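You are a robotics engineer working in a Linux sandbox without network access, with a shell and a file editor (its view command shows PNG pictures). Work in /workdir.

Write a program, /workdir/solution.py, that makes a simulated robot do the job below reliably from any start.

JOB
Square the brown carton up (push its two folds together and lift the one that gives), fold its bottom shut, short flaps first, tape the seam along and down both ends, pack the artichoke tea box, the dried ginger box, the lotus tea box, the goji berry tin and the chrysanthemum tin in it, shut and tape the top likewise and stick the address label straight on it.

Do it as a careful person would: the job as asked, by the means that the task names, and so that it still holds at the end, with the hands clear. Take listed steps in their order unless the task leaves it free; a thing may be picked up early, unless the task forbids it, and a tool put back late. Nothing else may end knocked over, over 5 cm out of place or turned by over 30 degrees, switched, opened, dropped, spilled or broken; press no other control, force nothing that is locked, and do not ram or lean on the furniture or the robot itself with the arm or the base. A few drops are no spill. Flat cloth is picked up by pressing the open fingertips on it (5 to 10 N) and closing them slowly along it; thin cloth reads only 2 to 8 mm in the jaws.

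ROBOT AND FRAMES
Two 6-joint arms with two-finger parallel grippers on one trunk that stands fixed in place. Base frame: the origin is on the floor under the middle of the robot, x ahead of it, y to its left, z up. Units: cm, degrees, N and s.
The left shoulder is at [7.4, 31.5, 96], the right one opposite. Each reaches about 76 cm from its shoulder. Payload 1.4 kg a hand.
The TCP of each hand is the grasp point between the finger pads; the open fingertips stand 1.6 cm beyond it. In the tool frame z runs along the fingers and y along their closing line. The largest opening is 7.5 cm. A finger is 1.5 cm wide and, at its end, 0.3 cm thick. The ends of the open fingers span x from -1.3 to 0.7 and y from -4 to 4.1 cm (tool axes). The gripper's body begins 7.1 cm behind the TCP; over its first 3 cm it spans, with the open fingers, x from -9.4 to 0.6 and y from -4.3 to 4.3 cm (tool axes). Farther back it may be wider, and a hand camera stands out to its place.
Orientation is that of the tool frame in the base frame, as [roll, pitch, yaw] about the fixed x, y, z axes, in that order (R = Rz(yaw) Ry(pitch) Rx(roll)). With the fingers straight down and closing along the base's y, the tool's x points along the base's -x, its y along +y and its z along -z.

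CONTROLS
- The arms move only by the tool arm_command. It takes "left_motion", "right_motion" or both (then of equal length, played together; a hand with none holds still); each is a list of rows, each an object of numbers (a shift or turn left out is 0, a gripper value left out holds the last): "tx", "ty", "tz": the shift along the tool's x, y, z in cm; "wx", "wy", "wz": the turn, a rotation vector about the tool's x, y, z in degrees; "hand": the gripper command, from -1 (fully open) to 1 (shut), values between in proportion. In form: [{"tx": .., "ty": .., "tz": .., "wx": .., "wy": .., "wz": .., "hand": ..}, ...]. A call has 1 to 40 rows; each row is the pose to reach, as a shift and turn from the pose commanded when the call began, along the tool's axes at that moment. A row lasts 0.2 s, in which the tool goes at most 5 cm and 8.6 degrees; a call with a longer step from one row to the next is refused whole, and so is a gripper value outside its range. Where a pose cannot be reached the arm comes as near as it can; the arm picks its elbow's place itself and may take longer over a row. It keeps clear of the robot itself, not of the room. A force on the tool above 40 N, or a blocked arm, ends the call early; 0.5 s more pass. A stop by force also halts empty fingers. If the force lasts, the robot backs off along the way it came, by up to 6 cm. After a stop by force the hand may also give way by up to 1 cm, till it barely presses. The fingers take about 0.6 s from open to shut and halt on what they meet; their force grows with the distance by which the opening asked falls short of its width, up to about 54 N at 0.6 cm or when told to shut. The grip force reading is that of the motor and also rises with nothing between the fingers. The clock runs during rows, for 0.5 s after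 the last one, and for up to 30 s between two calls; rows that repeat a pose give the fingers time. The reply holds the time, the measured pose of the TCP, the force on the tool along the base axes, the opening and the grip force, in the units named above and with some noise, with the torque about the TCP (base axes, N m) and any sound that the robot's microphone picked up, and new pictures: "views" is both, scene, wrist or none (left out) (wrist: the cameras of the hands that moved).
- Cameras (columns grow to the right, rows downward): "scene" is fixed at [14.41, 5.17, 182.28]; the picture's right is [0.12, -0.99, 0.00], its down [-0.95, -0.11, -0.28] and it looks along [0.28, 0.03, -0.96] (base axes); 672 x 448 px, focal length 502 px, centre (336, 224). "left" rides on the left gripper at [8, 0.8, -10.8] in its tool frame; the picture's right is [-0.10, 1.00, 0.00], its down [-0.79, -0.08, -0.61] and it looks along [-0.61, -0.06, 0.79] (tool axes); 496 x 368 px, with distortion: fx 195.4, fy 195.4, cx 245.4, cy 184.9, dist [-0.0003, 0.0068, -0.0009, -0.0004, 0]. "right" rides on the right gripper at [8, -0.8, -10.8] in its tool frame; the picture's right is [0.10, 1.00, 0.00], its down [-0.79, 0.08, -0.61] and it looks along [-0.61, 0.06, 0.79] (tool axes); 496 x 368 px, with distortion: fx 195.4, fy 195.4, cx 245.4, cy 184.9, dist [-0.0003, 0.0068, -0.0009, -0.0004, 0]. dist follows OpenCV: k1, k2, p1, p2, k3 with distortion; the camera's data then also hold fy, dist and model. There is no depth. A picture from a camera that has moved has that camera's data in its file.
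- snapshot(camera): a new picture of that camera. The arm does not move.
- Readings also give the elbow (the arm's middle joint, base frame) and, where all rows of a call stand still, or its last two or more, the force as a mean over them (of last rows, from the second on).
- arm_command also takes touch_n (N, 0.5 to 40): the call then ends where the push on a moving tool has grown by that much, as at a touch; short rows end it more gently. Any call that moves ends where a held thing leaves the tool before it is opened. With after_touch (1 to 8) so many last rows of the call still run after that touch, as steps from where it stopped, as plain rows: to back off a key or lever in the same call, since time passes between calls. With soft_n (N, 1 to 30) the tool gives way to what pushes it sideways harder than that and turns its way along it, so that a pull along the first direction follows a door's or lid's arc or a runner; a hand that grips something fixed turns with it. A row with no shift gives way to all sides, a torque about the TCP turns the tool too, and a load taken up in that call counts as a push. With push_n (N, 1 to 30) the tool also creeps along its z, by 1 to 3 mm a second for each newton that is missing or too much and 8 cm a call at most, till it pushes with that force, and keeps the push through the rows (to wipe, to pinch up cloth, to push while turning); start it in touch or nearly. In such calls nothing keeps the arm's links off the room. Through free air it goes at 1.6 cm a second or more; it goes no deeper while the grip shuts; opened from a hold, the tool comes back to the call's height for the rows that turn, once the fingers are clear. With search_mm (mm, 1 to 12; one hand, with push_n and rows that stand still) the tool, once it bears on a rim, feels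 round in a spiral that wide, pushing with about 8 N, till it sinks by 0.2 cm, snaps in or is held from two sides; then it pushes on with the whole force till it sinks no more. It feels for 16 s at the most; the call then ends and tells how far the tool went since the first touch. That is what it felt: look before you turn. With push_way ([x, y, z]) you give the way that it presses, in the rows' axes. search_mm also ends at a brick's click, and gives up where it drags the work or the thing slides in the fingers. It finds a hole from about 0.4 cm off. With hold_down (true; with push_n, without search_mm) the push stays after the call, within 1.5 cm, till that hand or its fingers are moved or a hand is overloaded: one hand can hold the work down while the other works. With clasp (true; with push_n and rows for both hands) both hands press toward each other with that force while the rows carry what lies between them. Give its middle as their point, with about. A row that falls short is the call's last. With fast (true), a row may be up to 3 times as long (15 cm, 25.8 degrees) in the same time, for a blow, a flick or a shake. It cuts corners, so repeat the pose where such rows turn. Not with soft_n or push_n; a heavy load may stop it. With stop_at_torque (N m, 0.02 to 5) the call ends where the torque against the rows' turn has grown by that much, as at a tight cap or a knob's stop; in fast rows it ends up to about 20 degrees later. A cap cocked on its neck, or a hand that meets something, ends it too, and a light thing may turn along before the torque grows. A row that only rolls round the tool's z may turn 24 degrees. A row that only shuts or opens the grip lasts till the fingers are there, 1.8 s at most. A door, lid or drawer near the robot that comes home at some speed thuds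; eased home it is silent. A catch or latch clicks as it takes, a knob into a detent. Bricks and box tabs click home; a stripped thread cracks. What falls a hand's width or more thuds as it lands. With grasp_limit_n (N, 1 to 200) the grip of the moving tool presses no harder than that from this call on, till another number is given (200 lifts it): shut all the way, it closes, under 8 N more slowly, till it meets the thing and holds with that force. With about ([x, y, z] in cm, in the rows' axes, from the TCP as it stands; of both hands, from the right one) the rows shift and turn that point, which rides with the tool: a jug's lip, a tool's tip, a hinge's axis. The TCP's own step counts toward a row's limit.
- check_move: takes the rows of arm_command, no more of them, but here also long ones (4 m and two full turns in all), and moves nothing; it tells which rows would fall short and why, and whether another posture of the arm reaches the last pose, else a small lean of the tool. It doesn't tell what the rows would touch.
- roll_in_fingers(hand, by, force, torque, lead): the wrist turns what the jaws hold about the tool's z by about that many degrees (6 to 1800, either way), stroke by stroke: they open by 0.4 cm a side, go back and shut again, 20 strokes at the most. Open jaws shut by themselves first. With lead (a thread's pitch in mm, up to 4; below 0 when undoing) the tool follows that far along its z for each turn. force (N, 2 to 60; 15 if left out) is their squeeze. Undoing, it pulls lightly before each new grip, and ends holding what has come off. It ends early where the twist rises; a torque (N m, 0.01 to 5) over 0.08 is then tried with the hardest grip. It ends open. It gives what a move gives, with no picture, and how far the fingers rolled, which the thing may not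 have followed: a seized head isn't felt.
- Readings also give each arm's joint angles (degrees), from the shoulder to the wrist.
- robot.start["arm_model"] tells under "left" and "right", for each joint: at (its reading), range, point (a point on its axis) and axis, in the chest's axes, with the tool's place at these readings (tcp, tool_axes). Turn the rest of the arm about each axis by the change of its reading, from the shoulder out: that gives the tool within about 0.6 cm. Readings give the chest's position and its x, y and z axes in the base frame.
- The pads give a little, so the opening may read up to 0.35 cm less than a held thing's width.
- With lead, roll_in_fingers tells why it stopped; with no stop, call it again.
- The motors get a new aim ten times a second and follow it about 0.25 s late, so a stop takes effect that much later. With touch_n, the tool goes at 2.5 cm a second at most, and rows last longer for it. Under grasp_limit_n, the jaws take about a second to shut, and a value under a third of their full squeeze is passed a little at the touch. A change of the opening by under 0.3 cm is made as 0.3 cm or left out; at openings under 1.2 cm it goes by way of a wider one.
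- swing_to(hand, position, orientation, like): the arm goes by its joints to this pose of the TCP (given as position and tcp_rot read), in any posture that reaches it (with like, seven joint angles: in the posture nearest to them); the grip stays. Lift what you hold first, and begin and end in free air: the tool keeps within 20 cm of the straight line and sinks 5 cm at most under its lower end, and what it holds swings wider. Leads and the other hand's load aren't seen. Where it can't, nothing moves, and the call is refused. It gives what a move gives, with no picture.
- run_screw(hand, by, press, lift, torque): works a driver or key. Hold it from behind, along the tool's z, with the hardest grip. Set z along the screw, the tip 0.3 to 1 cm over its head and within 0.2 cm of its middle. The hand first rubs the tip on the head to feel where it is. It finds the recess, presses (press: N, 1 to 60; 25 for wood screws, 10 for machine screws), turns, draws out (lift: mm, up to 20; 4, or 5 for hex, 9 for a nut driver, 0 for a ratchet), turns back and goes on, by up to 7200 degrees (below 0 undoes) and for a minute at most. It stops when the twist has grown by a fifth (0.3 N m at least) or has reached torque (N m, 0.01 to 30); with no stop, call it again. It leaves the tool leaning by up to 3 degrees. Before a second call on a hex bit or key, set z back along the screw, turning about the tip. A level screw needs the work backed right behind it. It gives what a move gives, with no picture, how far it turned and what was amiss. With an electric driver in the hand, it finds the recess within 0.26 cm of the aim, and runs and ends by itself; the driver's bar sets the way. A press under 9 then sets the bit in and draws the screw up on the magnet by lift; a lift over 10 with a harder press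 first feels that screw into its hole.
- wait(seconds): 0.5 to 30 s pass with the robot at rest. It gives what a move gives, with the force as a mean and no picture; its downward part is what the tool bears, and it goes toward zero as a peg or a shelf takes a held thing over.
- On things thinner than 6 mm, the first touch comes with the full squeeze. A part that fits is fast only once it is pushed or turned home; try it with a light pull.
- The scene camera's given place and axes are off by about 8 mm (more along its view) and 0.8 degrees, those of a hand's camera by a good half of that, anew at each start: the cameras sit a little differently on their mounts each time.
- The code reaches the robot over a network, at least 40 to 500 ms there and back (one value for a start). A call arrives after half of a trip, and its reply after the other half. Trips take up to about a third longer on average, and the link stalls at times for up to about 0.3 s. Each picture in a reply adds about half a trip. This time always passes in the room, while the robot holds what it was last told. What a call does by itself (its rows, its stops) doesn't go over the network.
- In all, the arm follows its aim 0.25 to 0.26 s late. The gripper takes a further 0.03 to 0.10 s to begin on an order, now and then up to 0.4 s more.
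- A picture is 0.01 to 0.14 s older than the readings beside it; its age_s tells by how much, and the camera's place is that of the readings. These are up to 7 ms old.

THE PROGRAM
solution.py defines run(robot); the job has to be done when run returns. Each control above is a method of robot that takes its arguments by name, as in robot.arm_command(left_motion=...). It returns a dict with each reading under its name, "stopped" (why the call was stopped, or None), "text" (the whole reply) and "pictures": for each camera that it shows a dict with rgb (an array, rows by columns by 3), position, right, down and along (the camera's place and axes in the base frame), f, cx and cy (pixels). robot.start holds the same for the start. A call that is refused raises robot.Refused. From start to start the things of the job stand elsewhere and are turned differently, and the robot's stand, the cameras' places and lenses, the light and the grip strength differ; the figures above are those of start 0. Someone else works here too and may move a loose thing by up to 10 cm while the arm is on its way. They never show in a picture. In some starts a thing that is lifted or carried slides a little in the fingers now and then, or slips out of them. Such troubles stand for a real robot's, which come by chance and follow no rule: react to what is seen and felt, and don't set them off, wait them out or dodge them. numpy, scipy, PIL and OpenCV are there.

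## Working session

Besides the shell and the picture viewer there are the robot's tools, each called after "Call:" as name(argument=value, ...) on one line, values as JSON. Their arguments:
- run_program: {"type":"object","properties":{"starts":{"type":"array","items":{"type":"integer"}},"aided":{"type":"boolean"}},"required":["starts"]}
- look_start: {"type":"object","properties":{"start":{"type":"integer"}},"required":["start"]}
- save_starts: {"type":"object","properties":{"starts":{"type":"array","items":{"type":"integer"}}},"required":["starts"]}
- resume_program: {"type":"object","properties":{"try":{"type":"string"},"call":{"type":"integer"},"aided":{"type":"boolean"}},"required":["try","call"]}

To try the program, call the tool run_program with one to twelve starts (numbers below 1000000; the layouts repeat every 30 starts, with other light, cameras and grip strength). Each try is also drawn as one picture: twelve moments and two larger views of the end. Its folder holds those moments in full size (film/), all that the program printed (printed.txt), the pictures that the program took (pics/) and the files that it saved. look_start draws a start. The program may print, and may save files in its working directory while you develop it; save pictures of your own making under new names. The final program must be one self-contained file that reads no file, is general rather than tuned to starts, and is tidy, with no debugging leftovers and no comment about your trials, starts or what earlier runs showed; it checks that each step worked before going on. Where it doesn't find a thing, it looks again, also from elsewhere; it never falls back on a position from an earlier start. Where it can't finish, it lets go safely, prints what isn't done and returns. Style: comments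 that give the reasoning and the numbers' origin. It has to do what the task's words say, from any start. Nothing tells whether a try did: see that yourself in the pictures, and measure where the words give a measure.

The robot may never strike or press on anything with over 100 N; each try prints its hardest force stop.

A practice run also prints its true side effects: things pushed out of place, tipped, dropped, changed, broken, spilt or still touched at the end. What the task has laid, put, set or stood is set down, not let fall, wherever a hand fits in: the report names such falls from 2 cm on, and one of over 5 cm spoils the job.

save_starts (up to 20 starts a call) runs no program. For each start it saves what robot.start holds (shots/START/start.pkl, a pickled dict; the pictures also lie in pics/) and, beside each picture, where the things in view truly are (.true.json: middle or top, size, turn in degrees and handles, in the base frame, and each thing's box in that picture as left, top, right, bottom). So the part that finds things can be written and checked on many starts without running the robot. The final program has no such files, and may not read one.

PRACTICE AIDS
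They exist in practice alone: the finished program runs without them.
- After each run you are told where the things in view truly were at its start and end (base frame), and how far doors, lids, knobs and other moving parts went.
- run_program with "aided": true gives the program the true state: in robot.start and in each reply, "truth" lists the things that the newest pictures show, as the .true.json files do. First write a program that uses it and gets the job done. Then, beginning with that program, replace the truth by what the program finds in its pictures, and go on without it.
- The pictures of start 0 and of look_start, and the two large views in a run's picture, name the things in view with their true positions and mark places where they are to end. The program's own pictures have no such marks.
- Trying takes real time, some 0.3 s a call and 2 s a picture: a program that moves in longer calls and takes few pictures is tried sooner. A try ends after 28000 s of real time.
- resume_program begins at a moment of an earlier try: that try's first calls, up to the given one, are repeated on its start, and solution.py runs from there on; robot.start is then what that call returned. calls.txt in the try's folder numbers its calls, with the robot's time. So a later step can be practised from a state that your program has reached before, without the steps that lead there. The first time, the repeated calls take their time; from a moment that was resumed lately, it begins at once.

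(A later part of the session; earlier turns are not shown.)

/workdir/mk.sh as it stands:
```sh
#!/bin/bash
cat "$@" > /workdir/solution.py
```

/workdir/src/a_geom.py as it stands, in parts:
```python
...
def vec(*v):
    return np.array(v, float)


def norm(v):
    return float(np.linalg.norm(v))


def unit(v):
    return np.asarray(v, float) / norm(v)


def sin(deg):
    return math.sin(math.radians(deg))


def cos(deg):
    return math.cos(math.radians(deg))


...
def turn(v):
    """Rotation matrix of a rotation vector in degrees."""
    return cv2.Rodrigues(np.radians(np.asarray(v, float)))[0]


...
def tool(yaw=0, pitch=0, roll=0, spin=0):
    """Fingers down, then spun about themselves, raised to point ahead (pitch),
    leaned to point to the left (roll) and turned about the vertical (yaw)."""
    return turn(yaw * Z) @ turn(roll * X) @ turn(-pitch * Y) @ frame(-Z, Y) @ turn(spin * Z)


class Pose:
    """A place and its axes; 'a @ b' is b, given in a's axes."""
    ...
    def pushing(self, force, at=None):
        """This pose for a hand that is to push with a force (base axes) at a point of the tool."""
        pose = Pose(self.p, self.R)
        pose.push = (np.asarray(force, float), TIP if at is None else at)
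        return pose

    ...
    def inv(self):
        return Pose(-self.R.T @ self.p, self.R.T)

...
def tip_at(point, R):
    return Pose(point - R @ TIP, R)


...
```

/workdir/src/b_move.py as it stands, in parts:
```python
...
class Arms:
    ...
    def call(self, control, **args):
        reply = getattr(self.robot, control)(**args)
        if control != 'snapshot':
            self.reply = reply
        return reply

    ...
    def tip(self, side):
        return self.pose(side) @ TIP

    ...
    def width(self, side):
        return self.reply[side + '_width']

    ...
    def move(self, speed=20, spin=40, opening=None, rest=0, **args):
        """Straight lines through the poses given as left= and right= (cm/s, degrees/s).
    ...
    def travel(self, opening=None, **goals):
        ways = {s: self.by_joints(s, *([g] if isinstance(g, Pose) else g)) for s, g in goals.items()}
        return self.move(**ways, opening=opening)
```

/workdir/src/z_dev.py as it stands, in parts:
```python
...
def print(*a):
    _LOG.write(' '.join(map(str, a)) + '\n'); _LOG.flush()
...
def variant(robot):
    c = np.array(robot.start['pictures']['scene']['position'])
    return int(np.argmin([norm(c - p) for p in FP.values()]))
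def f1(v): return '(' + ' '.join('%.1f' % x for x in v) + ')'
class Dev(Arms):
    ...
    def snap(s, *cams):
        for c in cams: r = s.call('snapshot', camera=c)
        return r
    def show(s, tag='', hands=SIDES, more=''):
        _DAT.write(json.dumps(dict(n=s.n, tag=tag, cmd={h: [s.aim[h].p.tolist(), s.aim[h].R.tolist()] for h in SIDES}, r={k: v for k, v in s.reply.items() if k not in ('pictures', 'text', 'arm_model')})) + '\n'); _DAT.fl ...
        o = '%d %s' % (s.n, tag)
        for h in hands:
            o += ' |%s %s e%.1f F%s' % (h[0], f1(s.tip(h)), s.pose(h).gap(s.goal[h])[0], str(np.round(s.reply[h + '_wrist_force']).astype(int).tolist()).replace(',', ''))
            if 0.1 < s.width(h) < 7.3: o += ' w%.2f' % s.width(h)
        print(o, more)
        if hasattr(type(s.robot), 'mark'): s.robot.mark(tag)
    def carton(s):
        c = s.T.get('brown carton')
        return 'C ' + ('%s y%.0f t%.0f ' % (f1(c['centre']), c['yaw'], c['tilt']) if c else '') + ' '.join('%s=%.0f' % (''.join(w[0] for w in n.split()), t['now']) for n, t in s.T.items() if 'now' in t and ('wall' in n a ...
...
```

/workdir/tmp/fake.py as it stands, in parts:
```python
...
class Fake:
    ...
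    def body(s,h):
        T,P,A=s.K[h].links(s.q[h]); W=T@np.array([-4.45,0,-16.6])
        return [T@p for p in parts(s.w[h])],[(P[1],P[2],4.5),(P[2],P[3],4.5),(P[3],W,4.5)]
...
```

Call:
run_program(starts=[29,89,119], aided=true)

```text
start 29: the program ran to its end; ended at 48 s after 38 calls; force stops 0; side effects: none; picture: runs/012_start29/film.png
truly, at the start (base frame, cm): brown carton middle [46.8, 1.0, 74.2], turned -90.0 degrees; artichoke tea box middle [65.0, 31.5, 76.8], turned -90.0 degrees; brown carton inside top [42.3, 1.0, 81.8], turned -90.0 degrees; dried ginger box middle [57.6, 31.5, 76.8], turned -90.0 degrees; lotus tea box middle [50.2, 31.5, 76.8], turned -90.0 degrees; goji berry tin middle [62.8, 20.7, 76.8], turned -90.0 degrees; chrysanthemum tin middle [52.8, 20.7, 76.8], turned -90.0 degrees; address label middle [57.7, -31.5, 81.5], turned -90.0 degrees; brown carton right bottom flap middle [38.3, -17.5, 74.4], turned to -0.0 degrees (shut 90.0, open 0.0); brown carton back bottom flap middle [37.9, -14.0, 75.1], turned to 0.0 degrees (shut 90.0, open 0.0); label feeder middle [60.3, -31.5, 77.7], turned -90.0 degrees; red tape gun middle [39.3, 29.0, 76.9], turned -90.0 degrees; brown carton back wall middle [46.8, -14.0, 75.1], turned to 178.0 degrees (shut 90.0, open 0.0); water cooler cool paddle middle [64.3, 59.5, 80.1], turned to -0.0 degrees (shut 0.0, open 22.0); water cooler cold paddle middle [64.3, 70.5, 80.1], turned to -0.0 degrees (shut 0.0, open 22.0); brown carton back top flap middle [55.7, -14.0, 75.1], turned to 0.0 degrees (shut 90.0, open 0.0)
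truly, at the end (base frame, cm): brown carton middle [47.8, 2.3, 74.2], turned -95.0 degrees; artichoke tea box middle [65.0, 31.5, 76.8], turned -90.0 degrees; brown carton inside top [43.4, 2.7, 81.8], turned -95.0 degrees; dried ginger box middle [57.6, 31.5, 76.8], turned -90.0 degrees; lotus tea box middle [50.2, 31.5, 76.8], turned -90.0 degrees; goji berry tin middle [62.8, 20.7, 76.8], turned -90.0 degrees; chrysanthemum tin middle [52.8, 20.7, 76.8], turned -90.0 degrees; address label middle [57.7, -31.5, 81.5], turned -90.0 degrees; brown carton back bottom flap middle [37.8, -11.9, 75.1], turned to 0.0 degrees (shut 90.0, open 0.0); brown carton front bottom flap middle [39.0, 3.1, 74.2], turned to 0.0 degrees (shut 90.0, open 0.0); brown carton right bottom flap middle [37.9, -15.4, 74.4], turned to -0.0 degrees (shut 90.0, open 0.0); brown carton left bottom flap middle [39.7, 6.5, 74.8], turned to 0.0 degrees (shut 90.0, open 0.0); brown carton back wall middle [46.6, -12.6, 75.1], turned to 178.0 degrees (shut 90.0, open 0.0); brown carton right wall middle [46.3, -16.1, 74.4], turned to 2.0 degrees (shut 90.0, open 0.0); brown carton left wall middle [48.1, 5.8, 74.8], turned to 2.0 degrees (shut 90.0, open 0.0); label feeder middle [60.3, -31.5, 77.7], turned -90.0 degrees
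truly, parts that move: brown carton right bottom flap turns from 90 (shut) to 0 (open) degrees: -0 at the start, -0 to -0 on the way, -0 at the end; brown carton back bottom flap turns from 90 (shut) to 0 (open) degrees: 0 at the start, 0 to 0 on the way, 0 at the end; brown carton back wall turns from 90 (shut) to 0 (open) degrees: 178 at the start, 178 to 178 on the way, 178 at the end; water cooler cool paddle turns from 0 (shut) to 22 (open) degrees: -0 at the start, -0 to -0 on the way, -0 at the end; water cooler cold paddle turns from 0 (shut) to 22 (open) degrees: -0 at the start, -0 to -0 on the way, -0 at the end; brown carton back top flap turns from 90 (shut) to 0 (open) degrees: 0 at the start, 0 to 0 on the way, 0 at the end; brown carton left bottom flap turns from 90 (shut) to 0 (open) degrees: 0 at the start, 0 to 0 on the way, 0 at the end; brown carton front bottom flap turns from 90 (shut) to 0 (open) degrees: 0 at the start, 0 to 0 on the way, 0 at the end

start 89: the program ran to its end; ended at 61 s after 38 calls; force stops 0; side effects: none; picture: runs/012_start89/film.png
truly, at the start (base frame, cm): brown carton middle [46.8, 1.0, 74.2], turned -90.0 degrees; artichoke tea box middle [65.0, 31.5, 76.8], turned -90.0 degrees; brown carton inside top [42.3, 1.0, 81.8], turned -90.0 degrees; dried ginger box middle [57.6, 31.5, 76.8], turned -90.0 degrees; lotus tea box middle [50.2, 31.5, 76.8], turned -90.0 degrees; goji berry tin middle [62.8, 20.7, 76.8], turned -90.0 degrees; chrysanthemum tin middle [52.8, 20.7, 76.8], turned -90.0 degrees; address label middle [57.7, -31.5, 81.5], turned -90.0 degrees; brown carton front bottom flap middle [37.9, 1.0, 74.2], turned to 0.0 degrees (shut 90.0, open 0.0); brown carton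 left bottom flap middle [38.3, 4.5, 74.8], turned to 0.0 degrees (shut 90.0, open 0.0); brown carton back bottom flap middle [37.9, -14.0, 75.1], turned to 0.0 degrees (shut 90.0, open 0.0); brown carton left wall middle [46.8, 4.5, 74.8], turned to 2.0 degrees (shut 90.0, open 0.0); brown carton back wall middle [46.8, -14.0, 75.1], turned to 178.0 degrees (shut 90.0, open 0.0); red tape gun middle [39.3, 29.0, 76.9], turned -90.0 degrees; brown carton left top flap middle [55.3, 4.5, 74.8], turned to 0.0 degrees (shut 90.0, open 0.0); brown carton front top flap middle [55.7, 1.0, 74.2], turned to 0.0 degrees (shut 90.0, open 0.0)
truly, at the end (base frame, cm): brown carton middle [47.7, 2.4, 74.2], turned -95.0 degrees; artichoke tea box middle [65.0, 31.5, 76.8], turned -90.0 degrees; brown carton inside top [43.3, 2.8, 81.8], turned -95.0 degrees; dried ginger box middle [57.6, 31.5, 76.8], turned -90.0 degrees; lotus tea box middle [50.2, 31.5, 76.8], turned -90.0 degrees; goji berry tin middle [62.8, 20.7, 76.8], turned -90.0 degrees; chrysanthemum tin middle [52.8, 20.7, 76.8], turned -90.0 degrees; address label middle [57.7, -31.5, 81.5], turned -90.0 degrees; brown carton front bottom flap middle [38.8, 3.1, 74.2], turned to 0.0 degrees (shut 90.0, open 0.0); brown carton left bottom flap middle [39.5, 6.6, 74.8], turned to 0.0 degrees (shut 90.0, open 0.0); brown carton back bottom flap middle [37.7, -11.8, 75.1], turned to 0.0 degrees (shut 90.0, open 0.0); brown carton right bottom flap middle [37.8, -15.3, 74.4], turned to -0.0 degrees (shut 90.0, open 0.0); brown carton left wall middle [48.0, 5.9, 74.8], turned to 2.0 degrees (shut 90.0, open 0.0); brown carton back wall middle [46.5, -12.5, 75.1], turned to 178.0 degrees (shut 90.0, open 0.0); brown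 carton right wall middle [46.2, -16.0, 74.4], turned to 2.0 degrees (shut 90.0, open 0.0); brown carton front top flap middle [56.6, 1.7, 74.2], turned to 0.0 degrees (shut 90.0, open 0.0)
truly, parts that move: brown carton front bottom flap turns from 90 (shut) to 0 (open) degrees: 0 at the start, 0 to 0 on the way, 0 at the end; brown carton left bottom flap turns from 90 (shut) to 0 (open) degrees: 0 at the start, 0 to 0 on the way, 0 at the end; brown carton back bottom flap turns from 90 (shut) to 0 (open) degrees: 0 at the start, 0 to 0 on the way, 0 at the end; brown carton left wall turns from 90 (shut) to 0 (open) degrees: 2 at the start, 2 to 2 on the way, 2 at the end; brown carton back wall turns from 90 (shut) to 0 (open) degrees: 178 at the start, 178 to 178 on the way, 178 at the end; brown carton left top flap turns from 90 (shut) to 0 (open) degrees: 0 at the start, 0 to 0 on the way, 0 at the end; brown carton front top flap turns from 90 (shut) to 0 (open) degrees: 0 at the start, 0 to 0 on the way, 0 at the end; brown carton back top flap turns from 90 (shut) to 0 (open) degrees: 0 at the start, 0 to 0 on the way, 0 at the end

start 119: the program ran to its end; ended at 61 s after 45 calls; force stops 0; side effects: none; picture: runs/012_start119/film.png
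truly, at the start (base frame, cm): artichoke tea box middle [65.0, 31.5, 76.8], turned -90.0 degrees; brown carton inside top [42.3, 1.0, 81.8], turned -90.0 degrees; dried ginger box middle [57.6, 31.5, 76.8], turned -90.0 degrees; lotus tea box middle [50.2, 31.5, 76.8], turned -90.0 degrees; goji berry tin middle [62.8, 20.7, 76.8], turned -90.0 degrees; chrysanthemum tin middle [52.8, 20.7, 76.8], turned -90.0 degrees; address label middle [57.7, -31.5, 81.5], turned -90.0 degrees; red tape gun middle [39.3, 29.0, 76.9], turned -90.0 degrees; brown carton left bottom flap middle [38.3, 4.5, 74.8], turned to 0.0 degrees (shut 90.0, open 0.0); brown carton right bottom flap middle [38.3, -17.5, 74.4], turned to -0.0 degrees (shut 90.0, open 0.0); brown carton front bottom flap middle [37.9, 1.0, 74.2], turned to 0.0 degrees (shut 90.0, open 0.0); brown carton left wall middle [46.8, 4.5, 74.8], turned to 2.0 degrees (shut 90.0, open 0.0); brown carton back bottom flap middle [37.9, -14.0, 75.1], turned to 0.0 degrees (shut 90.0, open 0.0); herb order board middle [57.8, 26.5, 74.4], turned -90.0 degrees; label feeder middle [60.3, -31.5, 77.7], turned -90.0 degrees; brown carton back wall middle [46.8, -14.0, 75.1], turned to 178.0 degrees (shut 90.0, open 0.0)
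truly, at the end (base frame, cm): artichoke tea box middle [65.0, 31.5, 76.8], turned -90.0 degrees; brown carton inside top [41.6, -0.9, 81.8], turned -85.0 degrees; dried ginger box middle [57.6, 31.5, 76.8], turned -90.0 degrees; lotus tea box middle [50.2, 31.5, 76.8], turned -90.0 degrees; goji berry tin middle [62.8, 20.7, 76.8], turned -90.0 degrees; chrysanthemum tin middle [53.5, 19.6, 76.8], turned -88.0 degrees; address label middle [57.7, -31.5, 81.5], turned -90.0 degrees; brown carton right bottom flap middle [39.2, -19.7, 74.4], turned to -0.0 degrees (shut 90.0, open 0.0); brown carton left wall middle [45.7, 3.0, 74.8], turned to 2.0 degrees (shut 90.0, open 0.0); brown carton back bottom flap middle [38.5, -16.3, 75.1], turned to 0.0 degrees (shut 90.0, open 0.0); brown carton left bottom flap middle [37.2, 2.2, 74.8], turned to 0.0 degrees (shut 90.0, open 0.0); red tape gun middle [39.3, 29.3, 76.9], turned -90.0 degrees; brown carton back wall middle [47.3, -15.5, 75.1], turned to 178.0 degrees (shut 90.0, open 0.0); brown carton left top flap middle [54.1, 3.7, 74.8], turned to 0.0 degrees (shut 90.0, open 0.0); brown carton front bottom flap middle [37.2, -1.3, 74.2], turned to 0.0 degrees (shut 90.0, open 0.0); label feeder middle [60.3, -31.5, 77.7], turned -90.0 degrees
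truly, parts that move: brown carton left bottom flap turns from 90 (shut) to 0 (open) degrees: 0 at the start, 0 to 0 on the way, 0 at the end; brown carton right bottom flap turns from 90 (shut) to 0 (open) degrees: -0 at the start, -0 to -0 on the way, -0 at the end; brown carton front bottom flap turns from 90 (shut) to 0 (open) degrees: 0 at the start, 0 to 0 on the way, 0 at the end; brown carton left wall turns from 90 (shut) to 0 (open) degrees: 2 at the start, 2 to 2 on the way, 2 at the end; brown carton back bottom flap turns from 90 (shut) to 0 (open) degrees: 0 at the start, 0 to 0 on the way, 0 at the end; brown carton back wall turns from 90 (shut) to 0 (open) degrees: 178 at the start, 178 to 178 on the way, 178 at the end; brown carton left top flap turns from 90 (shut) to 0 (open) degrees: 0 at the start, 0 to 0 on the way, 0 at the end; brown carton back top flap turns from 90 (shut) to 0 (open) degrees: 0 at the start, 0 to 0 on the way, 0 at the end
```

```bash
cd /workdir; cut -c1-150 runs/012_start29/log.txt | head -10;  cut -c1-150 runs/012_start89/log.txt | head -8; cut -c1-190 runs/012_start119/log.txt; python - <<'E'
import cv2,numpy as np,glob
rows=[]
for r in (29,89):
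    fs=sorted(glob.glob('runs/012_start%d/pics/*left.png'%r))[1:4]
    rows.append(np.hstack([cv2.resize(cv2.imread(f)[90:230,150:340],None,fx=2.6,fy=2.6,interpolation=cv2.INTER_CUBIC) for f in fs]))
cv2.imwrite('tmp/a.png',np.vstack(rows))
E
```

```text
5 table |l (32.6 2.1 74.5) e0.5 F[-1 1 8] |r (44.0 -26.5 74.6) e0.2 F[0 0 1] 
6 hover |l (32.8 2.2 74.9) e0.4 F[0 0 -3] 
8 in |l (35.2 2.0 75.4) e0.2 F[-2 0 1] C (46.8 1.0 74.2) y-90 t0 bw=178 lw=2
10 pin |l (34.3 2.2 74.3) e1.0 F[-1 -1 15] C (46.8 1.0 74.2) y-90 t0 bw=178 lw=2
12 touch |l (34.4 2.2 74.3) e1.0 F[0 0 14] |r (43.7 -23.7 74.7) e1.6 F[1 -1 0] C (46.8 1.0 74.2) y-90 t0 bw=178 lw=2
13 th10 |l (34.4 2.2 74.3) e1.0 F[0 0 14] |r (43.7 -23.0 76.4) e2.0 F[0 -1 -2] C (46.8 1.0 74.2) y-90 t0 bw=178 lw=2
14 th25 |l (34.4 2.2 74.3) e1.0 F[0 0 14] |r (43.8 -21.9 80.0) e1.9 F[0 1 -2] C (46.8 1.0 74.2) y-90 t0 bw=178 lw=2
15 th45 |l (34.4 2.2 74.3) e1.0 F[-1 -1 14] |r (43.8 -18.9 84.1) e1.9 F[-5 -3 -1] C (46.8 1.0 74.2) y-90 t0 bw=178 lw=2
16 th65 |l (34.3 2.2 74.3) e1.0 F[-1 -1 13] |r (43.9 -14.5 87.2) e1.9 F[2 1 -1] C (46.8 1.0 74.2) y-90 t0 bw=178 lw=2
17 th85 |l (34.4 2.2 74.3) e1.0 F[0 -2 14] |r (43.9 -9.6 88.2) e1.9 F[-4 -4 -2] C (46.8 1.0 74.2) y-90 t0 bw=178 lw=2
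5 table |l (32.5 6.2 74.5) e0.6 F[-2 1 10] |r (44.0 -26.5 74.6) e0.2 F[0 -1 1] 
6 hover |l (32.8 6.3 74.8) e0.5 F[0 1 -1] 
8 in |l (35.2 6.1 75.3) e0.2 F[-2 0 2] C (47.4 1.0 74.2) y-93 t0 lw=2 bw=178
10 pin |l (34.4 6.1 74.3) e1.0 F[0 0 13] C (47.4 1.0 74.2) y-93 t0 lw=2 bw=178
12 touch |l (34.4 6.1 74.3) e1.0 F[-1 -1 12] |r (43.9 -23.6 74.7) e1.6 F[0 0 0] C (47.7 2.2 74.2) y-94 t0 lw=2 bw=178
13 th10 |l (34.4 6.1 74.3) e1.0 F[-1 1 13] |r (43.7 -22.9 76.5) e2.0 F[1 0 -3] C (47.7 2.4 74.2) y-95 t0 lw=2 bw=178
14 th25 |l (34.4 6.1 74.3) e1.0 F[-1 0 14] |r (43.8 -21.8 80.1) e2.0 F[-3 -1 -2] C (47.7 2.4 74.2) y-95 t0 lw=2 bw=178
15 th45 |l (34.4 6.1 74.3) e1.0 F[0 1 14] |r (43.8 -18.8 84.2) e2.0 F[0 0 -1] C (47.7 2.4 74.2) y-95 t0 lw=2 bw=178
TRY (30, 0, 30, 1.1, 2) (-0.1 1.6 -0.2) (0.1 -1.2 2.1) 0.0 1.04
8 f7 |l (42.3 10.3 74.3) e2.0 F[-1 2 0] |r (42.4 -22.7 79.1) e3.0 F[0 -1 -1] w1.11  7:2.0/2.6 
TRY (30, 0, 30, 0.7, 2) (-0.4 1.5 -0.2) (0.3 -1.1 2.0) 0.0 0.53
15 f7 |l (42.4 10.1 74.6) e2.2 F[-1 0 1] |r (42.3 -22.5 79.0) e3.0 F[0 0 -1] w0.62  7:2.0/2.7 
TRY (30, 0, 30, 1.5, 2) (-0.6 1.5 -0.2) (0.2 -1.0 2.1) 0.0 1.41
22 f7 |l (42.3 10.2 74.4) e2.1 F[1 0 1] |r (42.3 -22.9 79.2) e3.0 F[1 0 -1] w1.51  7:2.0/2.6 
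TRY (20, 0.5, 20, 1.9, 2) (-0.5 1.4 -0.1) (-0.0 -1.3 1.4) 0.59 1.85
29 f7 |l (42.7 9.9 74.7) e2.6 F[0 0 0] w0.60 |r (42.4 -22.9 78.2) e3.1 F[-1 0 0] w1.90  7:2.0/2.3 
TRY (20, 0, 20, 1.9, 2) (-0.4 1.4 -0.1) (0.1 -1.1 1.4) 0.0 1.86
36 f7 |l (42.6 10.0 74.4) e2.2 F[0 1 0] |r (42.4 -22.9 78.3) e3.1 F[0 0 0] w1.90  7:2.0/2.5 
TRY (20, 1, 20, 1.9, 2) (-0.4 1.5 -0.1) (0.1 -1.0 1.4) 0.99 1.86
43 f7 |l (42.7 10.1 74.7) e2.6 F[-1 0 0] w0.99 |r (42.4 -22.9 78.2) e3.2 F[1 0 -1] w1.90  7:2.0/2.4 
```

View /workdir/tmp/a.png

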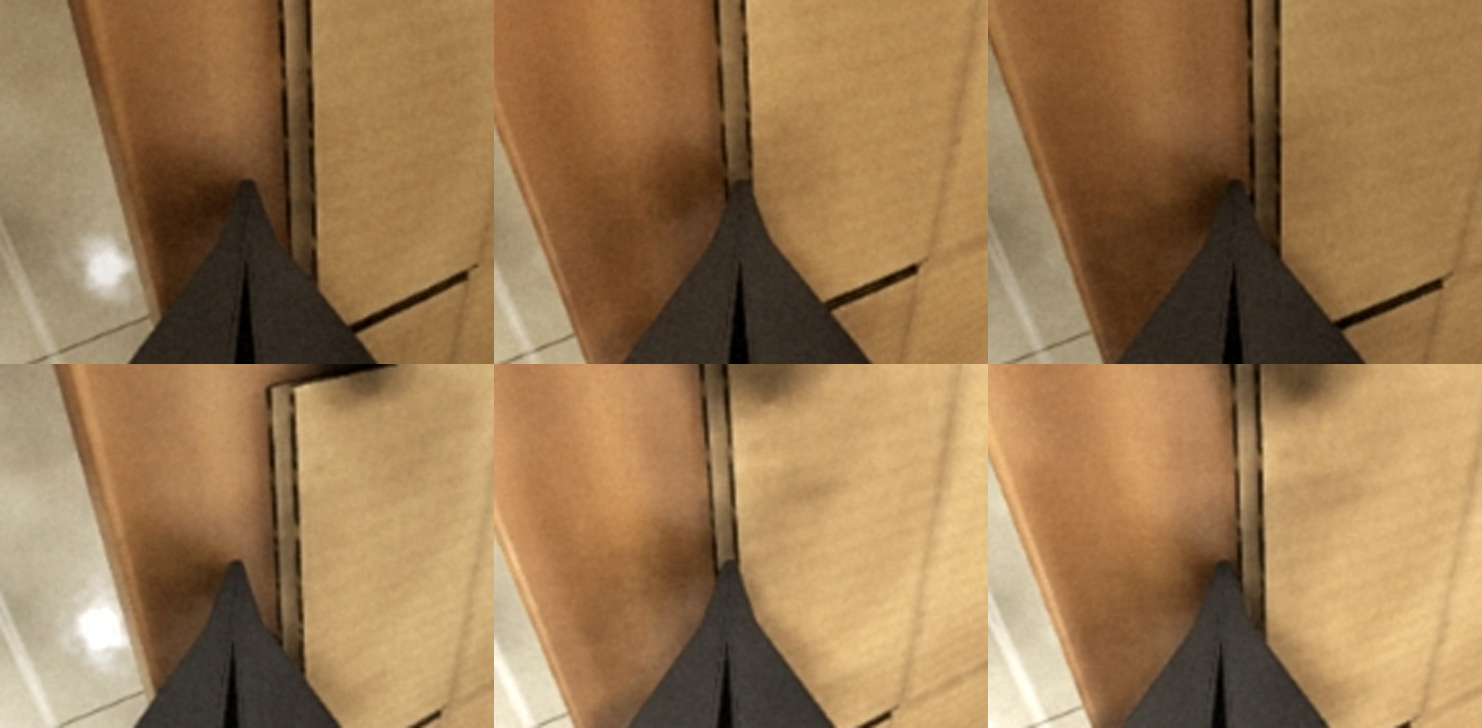

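```bash
cd /workdir
cat > exp/e9.py <<'E'
HOME = dict(left=Pose([28, 40, 100], tool(0, 20)), right=Pose([28, -40, 100], tool(0, 20)))
def theta(x):
    v = [180 - t['now'] if n == 'back wall' else t['now'] for n, t in x.new.items() if n.endswith(' wall') and 'now' in t]
    return v[0] if v else -1
def spot(px, py, yaw): return Pose([px, py, 74], turn(yaw * Z))
def where(x, guess):
    if hasattr(type(x.robot), 'mark'): return guess
    x.snap('scene'); t = x.new.get('brown carton')
    if not t: x.snap('left'); t = x.new.get('brown carton')
    return spot(*t['centre'][:2], t['yaw'] + 90) if t else guess
def drag(x):
    x.travel(opening=dict(left=0, right=0), **HOME)
    way = [spot(*w) @ Pose(7.5 * Y) for w in ((46.8, -6.5, 0), (39.5, -6.5, 0), (39.5, -10, -10), (44, -9.5, -30))]
    L = lambda K, z=0: K @ tip_at(vec(0, 7, .85 + z), tool(0, 15, -15)); R = lambda K, z=0: K @ tip_at(vec(0, -19, 1.2 + z), tool(20, 15, 15))
    K = way[0]; x.travel(left=L(K, 8), right=R(K, 8)); x.move(left=L(K, -.5), right=R(K, -.7), speed=8)
    x.move(left=[L(K).pushing(-4 * Z) for K in way], right=[R(K).pushing(-3 * Z) for K in way], speed=8, spin=15); x.show('drag')
    K = way[-1]; x.move(left=[L(K, -.3), L(K, 10)], right=[R(K, -.3), R(K, 10)]); K = where(x, K); print(x.carton(), f1(way[-1].p)); return K
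def squaring(x, K, tries):
    for k, (lr, lg, rr, rg, lift) in enumerate(tries):
        K = where(x, K); ey = K.R @ Y
        RL, RR = K.R @ tool(0, 0, -lr), K.R @ tool(0, 0, rr)
        A = K @ vec(-3, 11 + (0.3 + lg / 2) * cos(lr), (0.3 + lg / 2) * sin(lr))
        C = K @ vec(-3, -26 - (0.3 + rg / 2) * cos(rr), (0.3 + rg / 2) * sin(rr))
        L = lambda P, f=0, d=0: tip_at(P, RL).pushing(-f * ey - d * Z)
        R = lambda P, f=0, d=0: tip_at(P, RR).pushing(f * ey - d * Z)
        x.move(left=L(A + ey + 2.5 * Z), right=R(C - ey + 2.5 * Z), speed=15, opening=dict(left=lg, right=rg), rest=2)
        x.move(left=L(A + ey - .9 * Z), right=R(C - ey - .9 * Z), speed=5)
        print('TRY', (lr, lg, rr, rg, lift), f1(x.tip('left') - A), f1(x.tip('right') - C), x.width('left'), x.width('right'))
        A[2], C[2] = x.tip('left')[2], x.tip('right')[2]
        x.move(left=L(A, 3, 2), right=R(C, 3, 2), speed=4); x.move(left=L(A, 6, 2), right=R(C, 6, 0), speed=6)
        o = ' '
        for f in (7, 10, 13, 16, 20):
            x.move(left=L(A, f, 2), right=R(C + lift * Z, f), speed=6, rest=2)
            o += '%d:%.1f/%.1f ' % (f, theta(x), x.tip('right')[2] - C[2])
            if theta(x) > 6 or norm(x.tip('left') - x.tip('right')) < 35: break
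        x.show('f%d' % f, more=o)
        x.move(left=[L(A, 4, 3), L(A, 0, 2)], right=[R(C, 4), R(C)], speed=8)
        x.move(left=L(A + ey + 3 * Z), right=R(C - ey + 3 * Z), speed=10)
def pinned(x, K, a, pitch):
    ey = K.R @ Y
    P = vec(-13.8, 11 - a, .15); L = lambda P, d=0: (K @ tip_at(P, tool(0, pitch, 0, 90))).pushing(-d * Z)
    R = lambda P, f, rho: (K @ tip_at(P, tool(15, 15, rho))).pushing(K.R @ f)
    C = vec(-3, -26.3, .4); loc = lambda s: K.inv() @ x.tip(s)
    x.travel(left=L(P + 8 * Z), right=R(C + [0, -1.2, 10], 0 * Z, 10))
    x.move(left=L(P + Z), right=R(C + [0, -1.2, 0], 0 * Z, 10), speed=12); x.move(left=L(P - .8 * Z), speed=5); print('table', f1(loc('left'))); P[2] = loc('left')[2]
    x.move(left=L(P + .6 * Z), speed=3)
    x.move(left=L(P + [2.1, 0, .6]), speed=3); print('in', f1(loc('left')), x.carton()); x.snap('left')
    P = P + [2.1, 0, .35]; x.move(left=L(P - .8 * Z), speed=4); print('land', f1(loc('left')))
    x.move(left=L(P, 14), speed=4); print('pin', f1(loc('left')), x.carton()); x.snap('left')
    B = vec(-3, -11, .35); arc = lambda th, r=15.3: r * vec(0, -cos(th), sin(th))
    x.move(right=R(C, 4 * Y, 10), speed=4); x.show('touch', more=x.carton())
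    for th in (10, 25, 45, 65, 85):
        x.move(right=R(B + arc(th) - .5 * Z, 4 * unit(P * [0, 1, 1] - (B + arc(th)) * [0, 1, 1]), 10 - th / 3), speed=8); x.show('th%d' % th, more=x.carton())
    x.snap('scene', 'left')
    sh = -5 * Y; B = B + sh; P = P + sh
    x.move(left=L(P, 14), right=R(B + arc(85) - .5 * Z, vec(0, 3, -2), -20), speed=5); x.show('shift', more=x.carton())
    for th in (95, 105, 115, 125, 135, 145):
        x.move(right=R(B + arc(th) - .5 * Z, vec(0, 2, -3), -15), speed=6); x.show('th%d' % th, more=x.carton())
    x.snap('scene', 'left')
    for th in (130, 110, 100, 90, 80, 60):
        x.move(right=R(B + arc(th, 15.8) - .5 * Z, 0 * Z, -10), speed=6); x.show('back%d' % th, ['right'], more=x.carton())
    x.move(right=x.goal['right'] + [0, -4, 8], left=L(P + [-3, 0, 4])); x.show('free', ['right'], x.carton()); x.call('wait', seconds=5); x.show('free', ['right'], x.carton()); x.snap('left', 'scene')
def main(robot):
    x = Dev(robot); V = variant(robot); K = drag(x)
    if V == 0: pinned(x, K, 10, 30)
    elif V == 2: pinned(x, K, 6, 35)
    else: squaring(x, K, [(30, 0, 30, 1.1, 2), (30, 0, 30, .7, 2), (30, 0, 30, 1.5, 2), (20, .5, 20, 1.9, 2), (20, 0, 20, 1.9, 2), (20, 1, 20, 1.9, 2)])
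E
./mk.sh src/a_geom.py src/b_move.py src/z_dev.py exp/e9.py; python tmp/fake.py 29,89,119 2>&1 | tail -30
```

```text
== 29 t=59 calls 41
>> 7  CLEAR right plate=0.6 <15 touch |l (3>
>> 8  CLEAR left table=-0.8 right plate=0.9 <15 touch |l (3>
>> 12  CLEAR left table=-1.2 right plate=0.9 <15 touch |l (3>
>> 25  CLEAR arms=1.8 <25 th105 |l (3>
== 89 t=60 calls 41
>> 7  CLEAR right plate=0.6 <15 touch |l (4>
>> 8  CLEAR left table=-0.8 right plate=0.9 <15 touch |l (4>
>> 12  CLEAR left table=-1.3 right plate=0.9 <15 touch |l (4>
>> 28  CLEAR arms=0.9 <28 th135 |l (3>
== 119 t=116 calls 71
>> 6  left hand out of reach row 1 0.1 q[21. 78. 14. 81. 68. -6.] CLEAR left joint=-1.0 right plate=1.4 <14 f20 |l (48.>
>> 7  left hand out of reach row 0 0.9 q[ 16.  88.  12.  85.  61. -16.] CLEAR left table=-0.9 left joint=1.9 right table=-0.9 right plate=1.4 <14 f20 |l (48.>
>> 15  left hand out of reach row 0 1.6 q[ 17.  91.  10.  85.  61. -15.] CLEAR left table=-1.0 right table=-1.0 right plate=1.5 <25 f20 |l (48.>
>> 16  left hand out of reach row 0 1.3 q[ 16.  90.  10.  86.  61. -15.] CLEAR left joint=-1.0 right plate=1.1 <25 f20 |l (48.>
>> 18  left hand out of reach row 0 1.0 q[ 16.  88.  12.  87.  61. -16.] CLEAR left table=-0.9 left joint=0.3 right table=-0.9 right plate=1.5 <25 f20 |l (48.>
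>> 26  left hand out of reach row 0 1.6 q[ 17.  91.  10.  85.  61. -15.] CLEAR left table=-1.0 left joint=2.0 right table=-1.0 right plate=1.5 <36 f20 |l (48.>
>> 29  left hand out of reach row 0 0.9 q[ 16.  89.  10.  87.  61. -16.] CLEAR left table=-0.9 left joint=-0.5 right table=-0.9 right plate=1.2 <36 f20 |l (48.>
>> 37  left hand out of reach row 0 1.6 q[ 17.  92.   9.  85.  61. -15.] CLEAR left table=-1.0 left joint=1.5 right table=-1.0 right plate=1.3 <47 f20 |l (49.>
>> 40  left hand out of reach row 0 0.5 q[ 18.  87.  10.  86.  70. -12.] CLEAR left table=-1.0 left joint=0.5 right table=-0.9 right plate=1.6 <47 f20 |l (49.>
>> 48  left hand out of reach row 0 1.2 q[ 19.  90.  10.  83.  70. -11.] CLEAR left table=-1.0 right table=-1.0 <58 f20 |l (49.>
>> 49  left hand out of reach row 0 1.4 q[ 19.  88.  10.  85.  70. -12.] CLEAR left joint=0.4 right plate=1.6 <58 f20 |l (49.>
>> 51  left hand out of reach row 0 0.5 q[ 19.  87.  10.  86.  70. -12.] CLEAR left table=-1.0 left joint=0.7 right table=-0.9 right plate=1.6 <58 f20 |l (49.>
>> 59  left hand out of reach row 0 1.2 q[ 20.  90.  10.  83.  70. -11.] CLEAR left table=-1.0 right table=-0.9 <69 f20 |l (49.>
>> 60  left hand out of reach row 0 1.3 q[ 19.  88.  10.  85.  70. -11.] CLEAR left joint=0.6 right plate=1.6 <69 f20 |l (49.>
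>> 62  left hand out of reach row 0 0.6 q[ 18.  87.  10.  86.  70. -12.] CLEAR left table=-1.0 left joint=0.5 right table=-0.9 right plate=1.6 <69 f20 |l (49.>
>> 70  left hand out of reach row 0 1.2 q[ 19.  90.  10.  84.  70. -11.] CLEAR left table=-1.0 right table=-0.9 <>
>> 71  left hand out of reach row 0 1.4 q[ 19.  88.  10.  85.  70. -12.] CLEAR left joint=-0.1 right plate=1.6 <>
```

```bash
cd /workdir; sed -i 's/^def drag(x):/def drag(x, n):/; s/(44, -9.5, -30))\]/(44, -9.5, -30))[:n]]/; s/K = drag(x)/K = drag(x, 3 if V == 3 else 4)/; s/vec(-3, 11 + (0.3/vec(0, 11 + (0.3/; s/vec(-3, -26 - (0.3/vec(0, -26 - (0.3/; s/(39.5, -10, -10)/(39.5, -11, -10)/' exp/e9.py; ./mk.sh src/a_geom.py src/b_move.py src/z_dev.py exp/e9.py; python tmp/fake.py 119 2>&1 | head -5
```

```text
== 119 t=102 calls 71
>> 7  CLEAR left table=-0.9 right table=-0.9 <14 f20 |l (42.>
>> 15  CLEAR left table=-0.8 right table=-0.9 <25 f20 |l (42.>
>> 26  CLEAR left table=-0.8 right table=-0.9 <36 f20 |l (42.>
>> 37  CLEAR left table=-0.8 right table=-0.9 <47 f20 |l (42.>
```

Call:
run_program(starts=[29,89,119], aided=true)

```text
start 29: the program ran to its end; ended at 59 s after 42 calls; force stops 0; side effects: none; picture: runs/013_start29/film.png
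truly, at the start (base frame, cm): brown carton middle [46.8, 1.0, 74.2], turned -90.0 degrees; artichoke tea box middle [65.0, 31.5, 76.8], turned -90.0 degrees; brown carton inside top [42.3, 1.0, 81.8], turned -90.0 degrees; dried ginger box middle [57.6, 31.5, 76.8], turned -90.0 degrees; lotus tea box middle [50.2, 31.5, 76.8], turned -90.0 degrees; goji berry tin middle [62.8, 20.7, 76.8], turned -90.0 degrees; chrysanthemum tin middle [52.8, 20.7, 76.8], turned -90.0 degrees; address label middle [57.7, -31.5, 81.5], turned -90.0 degrees; brown carton right bottom flap middle [38.3, -17.5, 74.4], turned to -0.0 degrees (shut 90.0, open 0.0); brown carton back bottom flap middle [37.9, -14.0, 75.1], turned to 0.0 degrees (shut 90.0, open 0.0); label feeder middle [60.3, -31.5, 77.7], turned -90.0 degrees; red tape gun middle [39.3, 29.0, 76.9], turned -90.0 degrees; brown carton back wall middle [46.8, -14.0, 75.1], turned to 178.0 degrees (shut 90.0, open 0.0); water cooler cool paddle middle [64.3, 59.5, 80.1], turned to -0.0 degrees (shut 0.0, open 22.0); water cooler cold paddle middle [64.3, 70.5, 80.1], turned to -0.0 degrees (shut 0.0, open 22.0); brown carton back top flap middle [55.7, -14.0, 75.1], turned to 0.0 degrees (shut 90.0, open 0.0)
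truly, at the end (base frame, cm): brown carton middle [46.4, -3.5, 74.2], turned -112.0 degrees; artichoke tea box middle [65.0, 31.5, 76.8], turned -90.0 degrees; brown carton inside top [42.2, -1.8, 81.9], turned -112.0 degrees; dried ginger box middle [57.6, 31.5, 76.8], turned -90.0 degrees; lotus tea box middle [50.2, 31.5, 76.8], turned -90.0 degrees; goji berry tin middle [62.8, 20.7, 76.8], turned -90.0 degrees; chrysanthemum tin middle [52.8, 20.7, 76.8], turned -90.0 degrees; address label middle [57.7, -31.5, 81.5], turned -90.0 degrees; brown carton front bottom flap middle [38.1, -0.2, 74.2], turned to -0.1 degrees (shut 90.0, open 0.0); brown carton left bottom flap middle [39.8, 3.0, 75.4], turned to 0.1 degrees (shut 90.0, open 0.0); brown carton back bottom flap middle [32.5, -14.0, 76.1], turned to 0.9 degrees (shut 90.0, open 0.0); brown carton left wall middle [47.7, -0.2, 75.4], turned to 6.3 degrees (shut 90.0, open 0.0); brown carton right bottom flap middle [31.6, -17.4, 75.0], turned to -0.3 degrees (shut 90.0, open 0.0); brown carton back wall middle [40.8, -17.3, 76.2], turned to 173.7 degrees (shut 90.0, open 0.0); brown carton right wall middle [39.4, -20.7, 75.0], turned to 6.3 degrees (shut 90.0, open 0.0); brown carton left top flap middle [55.6, -3.4, 75.4], turned to 0.0 degrees (shut 90.0, open 0.0)
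truly, parts that move: brown carton right bottom flap turns from 90 (shut) to 0 (open) degrees: -0 at the start, -0.3 to -0 on the way, -0.3 at the end; brown carton back bottom flap turns from 90 (shut) to 0 (open) degrees: 0 at the start, 0 to 0.9 on the way, 0.9 at the end; brown carton back wall turns from 90 (shut) to 0 (open) degrees: 178 at the start, 156.9 to 178 on the way, 173.7 at the end; water cooler cool paddle turns from 0 (shut) to 22 (open) degrees: -0 at the start, -0 to -0 on the way, -0 at the end; water cooler cold paddle turns from 0 (shut) to 22 (open) degrees: -0 at the start, -0 to -0 on the way, -0 at the end; brown carton back top flap turns from 90 (shut) to 0 (open) degrees: 0 at the start, 0 to 0 on the way, 0 at the end; brown carton left bottom flap turns from 90 (shut) to 0 (open) degrees: 0 at the start, 0 to 0.1 on the way, 0.1 at the end; brown carton left wall turns from 90 (shut) to 0 (open) degrees: 2 at the start, 2 to 23.1 on the way, 6.3 at the end

start 89: the program ran to its end; ended at 73 s after 42 calls; force stops 0; side effects: none; picture: runs/013_start89/film.png
truly, at the start (base frame, cm): brown carton middle [46.8, 1.0, 74.2], turned -90.0 degrees; artichoke tea box middle [65.0, 31.5, 76.8], turned -90.0 degrees; brown carton inside top [42.3, 1.0, 81.8], turned -90.0 degrees; dried ginger box middle [57.6, 31.5, 76.8], turned -90.0 degrees; lotus tea box middle [50.2, 31.5, 76.8], turned -90.0 degrees; goji berry tin middle [62.8, 20.7, 76.8], turned -90.0 degrees; chrysanthemum tin middle [52.8, 20.7, 76.8], turned -90.0 degrees; address label middle [57.7, -31.5, 81.5], turned -90.0 degrees; brown carton front bottom flap middle [37.9, 1.0, 74.2], turned to 0.0 degrees (shut 90.0, open 0.0);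 brown carton left bottom flap middle [38.3, 4.5, 74.8], turned to 0.0 degrees (shut 90.0, open 0.0); brown carton back bottom flap middle [37.9, -14.0, 75.1], turned to 0.0 degrees (shut 90.0, open 0.0); brown carton left wall middle [46.8, 4.5, 74.8], turned to 2.0 degrees (shut 90.0, open 0.0); brown carton back wall middle [46.8, -14.0, 75.1], turned to 178.0 degrees (shut 90.0, open 0.0); red tape gun middle [39.3, 29.0, 76.9], turned -90.0 degrees; brown carton left top flap middle [55.3, 4.5, 74.8], turned to 0.0 degrees (shut 90.0, open 0.0); brown carton front top flap middle [55.7, 1.0, 74.2], turned to 0.0 degrees (shut 90.0, open 0.0)
truly, at the end (base frame, cm): brown carton middle [47.1, -3.9, 74.2], turned -114.0 degrees; artichoke tea box middle [65.0, 31.5, 76.8], turned -90.0 degrees; brown carton inside top [43.0, -2.1, 81.9], turned -114.0 degrees; dried ginger box middle [57.6, 31.5, 76.8], turned -90.0 degrees; lotus tea box middle [50.2, 31.5, 76.8], turned -90.0 degrees; goji berry tin middle [62.8, 20.7, 76.8], turned -90.0 degrees; chrysanthemum tin middle [52.8, 20.7, 76.8], turned -90.0 degrees; address label middle [57.7, -31.5, 81.5], turned -90.0 degrees; brown carton left bottom flap middle [40.7, 2.7, 74.8], turned to 0.0 degrees (shut 90.0, open 0.0); brown carton front bottom flap middle [39.0, -0.3, 74.2], turned to -0.0 degrees (shut 90.0, open 0.0); brown carton left wall middle [48.5, -0.7, 74.8], turned to 2.0 degrees (shut 90.0, open 0.0); brown carton back bottom flap middle [32.9, -14.0, 75.1], turned to 0.0 degrees (shut 90.0, open 0.0); brown carton right bottom flap middle [31.9, -17.4, 74.4], turned to -0.0 degrees (shut 90.0, open 0.0); brown carton back wall middle [41.1, -17.6, 75.1], turned to 178.0 degrees (shut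 90.0, open 0.0); red tape gun middle [39.3, 29.0, 76.9], turned -90.0 degrees; brown carton right wall middle [39.7, -20.8, 74.4], turned to 2.0 degrees (shut 90.0, open 0.0)
truly, parts that move: brown carton front bottom flap turns from 90 (shut) to 0 (open) degrees: 0 at the start, -0.1 to 0 on the way, -0 at the end; brown carton left bottom flap turns from 90 (shut) to 0 (open) degrees: 0 at the start, 0 to 0 on the way, 0 at the end; brown carton back bottom flap turns from 90 (shut) to 0 (open) degrees: 0 at the start, 0 to 0 on the way, 0 at the end; brown carton left wall turns from 90 (shut) to 0 (open) degrees: 2 at the start, 2 to 8.5 on the way, 2 at the end; brown carton back wall turns from 90 (shut) to 0 (open) degrees: 178 at the start, 171.5 to 178 on the way, 178 at the end; brown carton left top flap turns from 90 (shut) to 0 (open) degrees: 0 at the start, 0 to 0 on the way, 0 at the end; brown carton front top flap turns from 90 (shut) to 0 (open) degrees: 0 at the start, 0 to 0 on the way, 0 at the end; brown carton back top flap turns from 90 (shut) to 0 (open) degrees: 0 at the start, 0 to 0 on the way, 0 at the end

start 119: the program ran to its end; ended at 96 s after 74 calls; force stops 0; side effects: none; picture: runs/013_start119/film.png
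truly, at the start (base frame, cm): artichoke tea box middle [65.0, 31.5, 76.8], turned -90.0 degrees; brown carton inside top [42.3, 1.0, 81.8], turned -90.0 degrees; dried ginger box middle [57.6, 31.5, 76.8], turned -90.0 degrees; lotus tea box middle [50.2, 31.5, 76.8], turned -90.0 degrees; goji berry tin middle [62.8, 20.7, 76.8], turned -90.0 degrees; chrysanthemum tin middle [52.8, 20.7, 76.8], turned -90.0 degrees; address label middle [57.7, -31.5, 81.5], turned -90.0 degrees; red tape gun middle [39.3, 29.0, 76.9], turned -90.0 degrees; brown carton left bottom flap middle [38.3, 4.5, 74.8], turned to 0.0 degrees (shut 90.0, open 0.0); brown carton right bottom flap middle [38.3, -17.5, 74.4], turned to -0.0 degrees (shut 90.0, open 0.0); brown carton front bottom flap middle [37.9, 1.0, 74.2], turned to 0.0 degrees (shut 90.0, open 0.0); brown carton left wall middle [46.8, 4.5, 74.8], turned to 2.0 degrees (shut 90.0, open 0.0); brown carton back bottom flap middle [37.9, -14.0, 75.1], turned to 0.0 degrees (shut 90.0, open 0.0); herb order board middle [57.8, 26.5, 74.4], turned -90.0 degrees; label feeder middle [60.3, -31.5, 77.7], turned -90.0 degrees; brown carton back wall middle [46.8, -14.0, 75.1], turned to 178.0 degrees (shut 90.0, open 0.0)
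truly, at the end (base frame, cm): brown carton middle [41.8, -1.4, 74.2], turned -91.0 degrees; artichoke tea box middle [65.0, 31.5, 76.8], turned -90.0 degrees; brown carton inside top [37.3, -1.3, 81.8], turned -91.0 degrees; dried ginger box middle [57.6, 31.5, 76.8], turned -90.0 degrees; lotus tea box middle [50.2, 31.5, 76.8], turned -90.0 degrees; goji berry tin middle [62.8, 20.7, 76.8], turned -90.0 degrees; chrysanthemum tin middle [52.8, 20.7, 76.8], turned -90.0 degrees; address label middle [57.7, -31.5, 81.5], turned -90.0 degrees; brown carton left wall middle [41.8, 2.1, 74.8], turned to 2.0 degrees (shut 90.0, open 0.0); brown carton right wall middle [41.5, -19.9, 74.4], turned to 2.0 degrees (shut 90.0, open 0.0); brown carton left bottom flap middle [33.3, 2.3, 74.8], turned to 0.0 degrees (shut 90.0, open 0.0); brown carton left top flap middle [50.3, 2.0, 74.8], turned to 0.0 degrees (shut 90.0, open 0.0); brown carton right bottom flap middle [33.0, -19.7, 74.4], turned to -0.0 degrees (shut 90.0, open 0.0); brown carton right top flap middle [50.0, -20.0, 74.4], turned to -0.0 degrees (shut 90.0, open 0.0); brown carton back wall middle [41.5, -16.4, 75.1], turned to 178.0 degrees (shut 90.0, open 0.0); red tape gun middle [39.3, 29.0, 76.9], turned -90.0 degrees
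truly, parts that move: brown carton left bottom flap turns from 90 (shut) to 0 (open) degrees: 0 at the start, 0 to 0 on the way, 0 at the end; brown carton right bottom flap turns from 90 (shut) to 0 (open) degrees: -0 at the start, -0 to -0 on the way, -0 at the end; brown carton front bottom flap turns from 90 (shut) to 0 (open) degrees: 0 at the start, 0 to 0 on the way, 0 at the end; brown carton left wall turns from 90 (shut) to 0 (open) degrees: 2 at the start, 2 to 11 on the way, 2 at the end; brown carton back bottom flap turns from 90 (shut) to 0 (open) degrees: 0 at the start, 0 to 0 on the way, 0 at the end; brown carton back wall turns from 90 (shut) to 0 (open) degrees: 178 at the start, 169 to 178 on the way, 178 at the end; brown carton left top flap turns from 90 (shut) to 0 (open) degrees: 0 at the start, 0 to 0 on the way, 0 at the end; brown carton back top flap turns from 90 (shut) to 0 (open) degrees: 0 at the start, 0 to 0 on the way, 0 at the end
```

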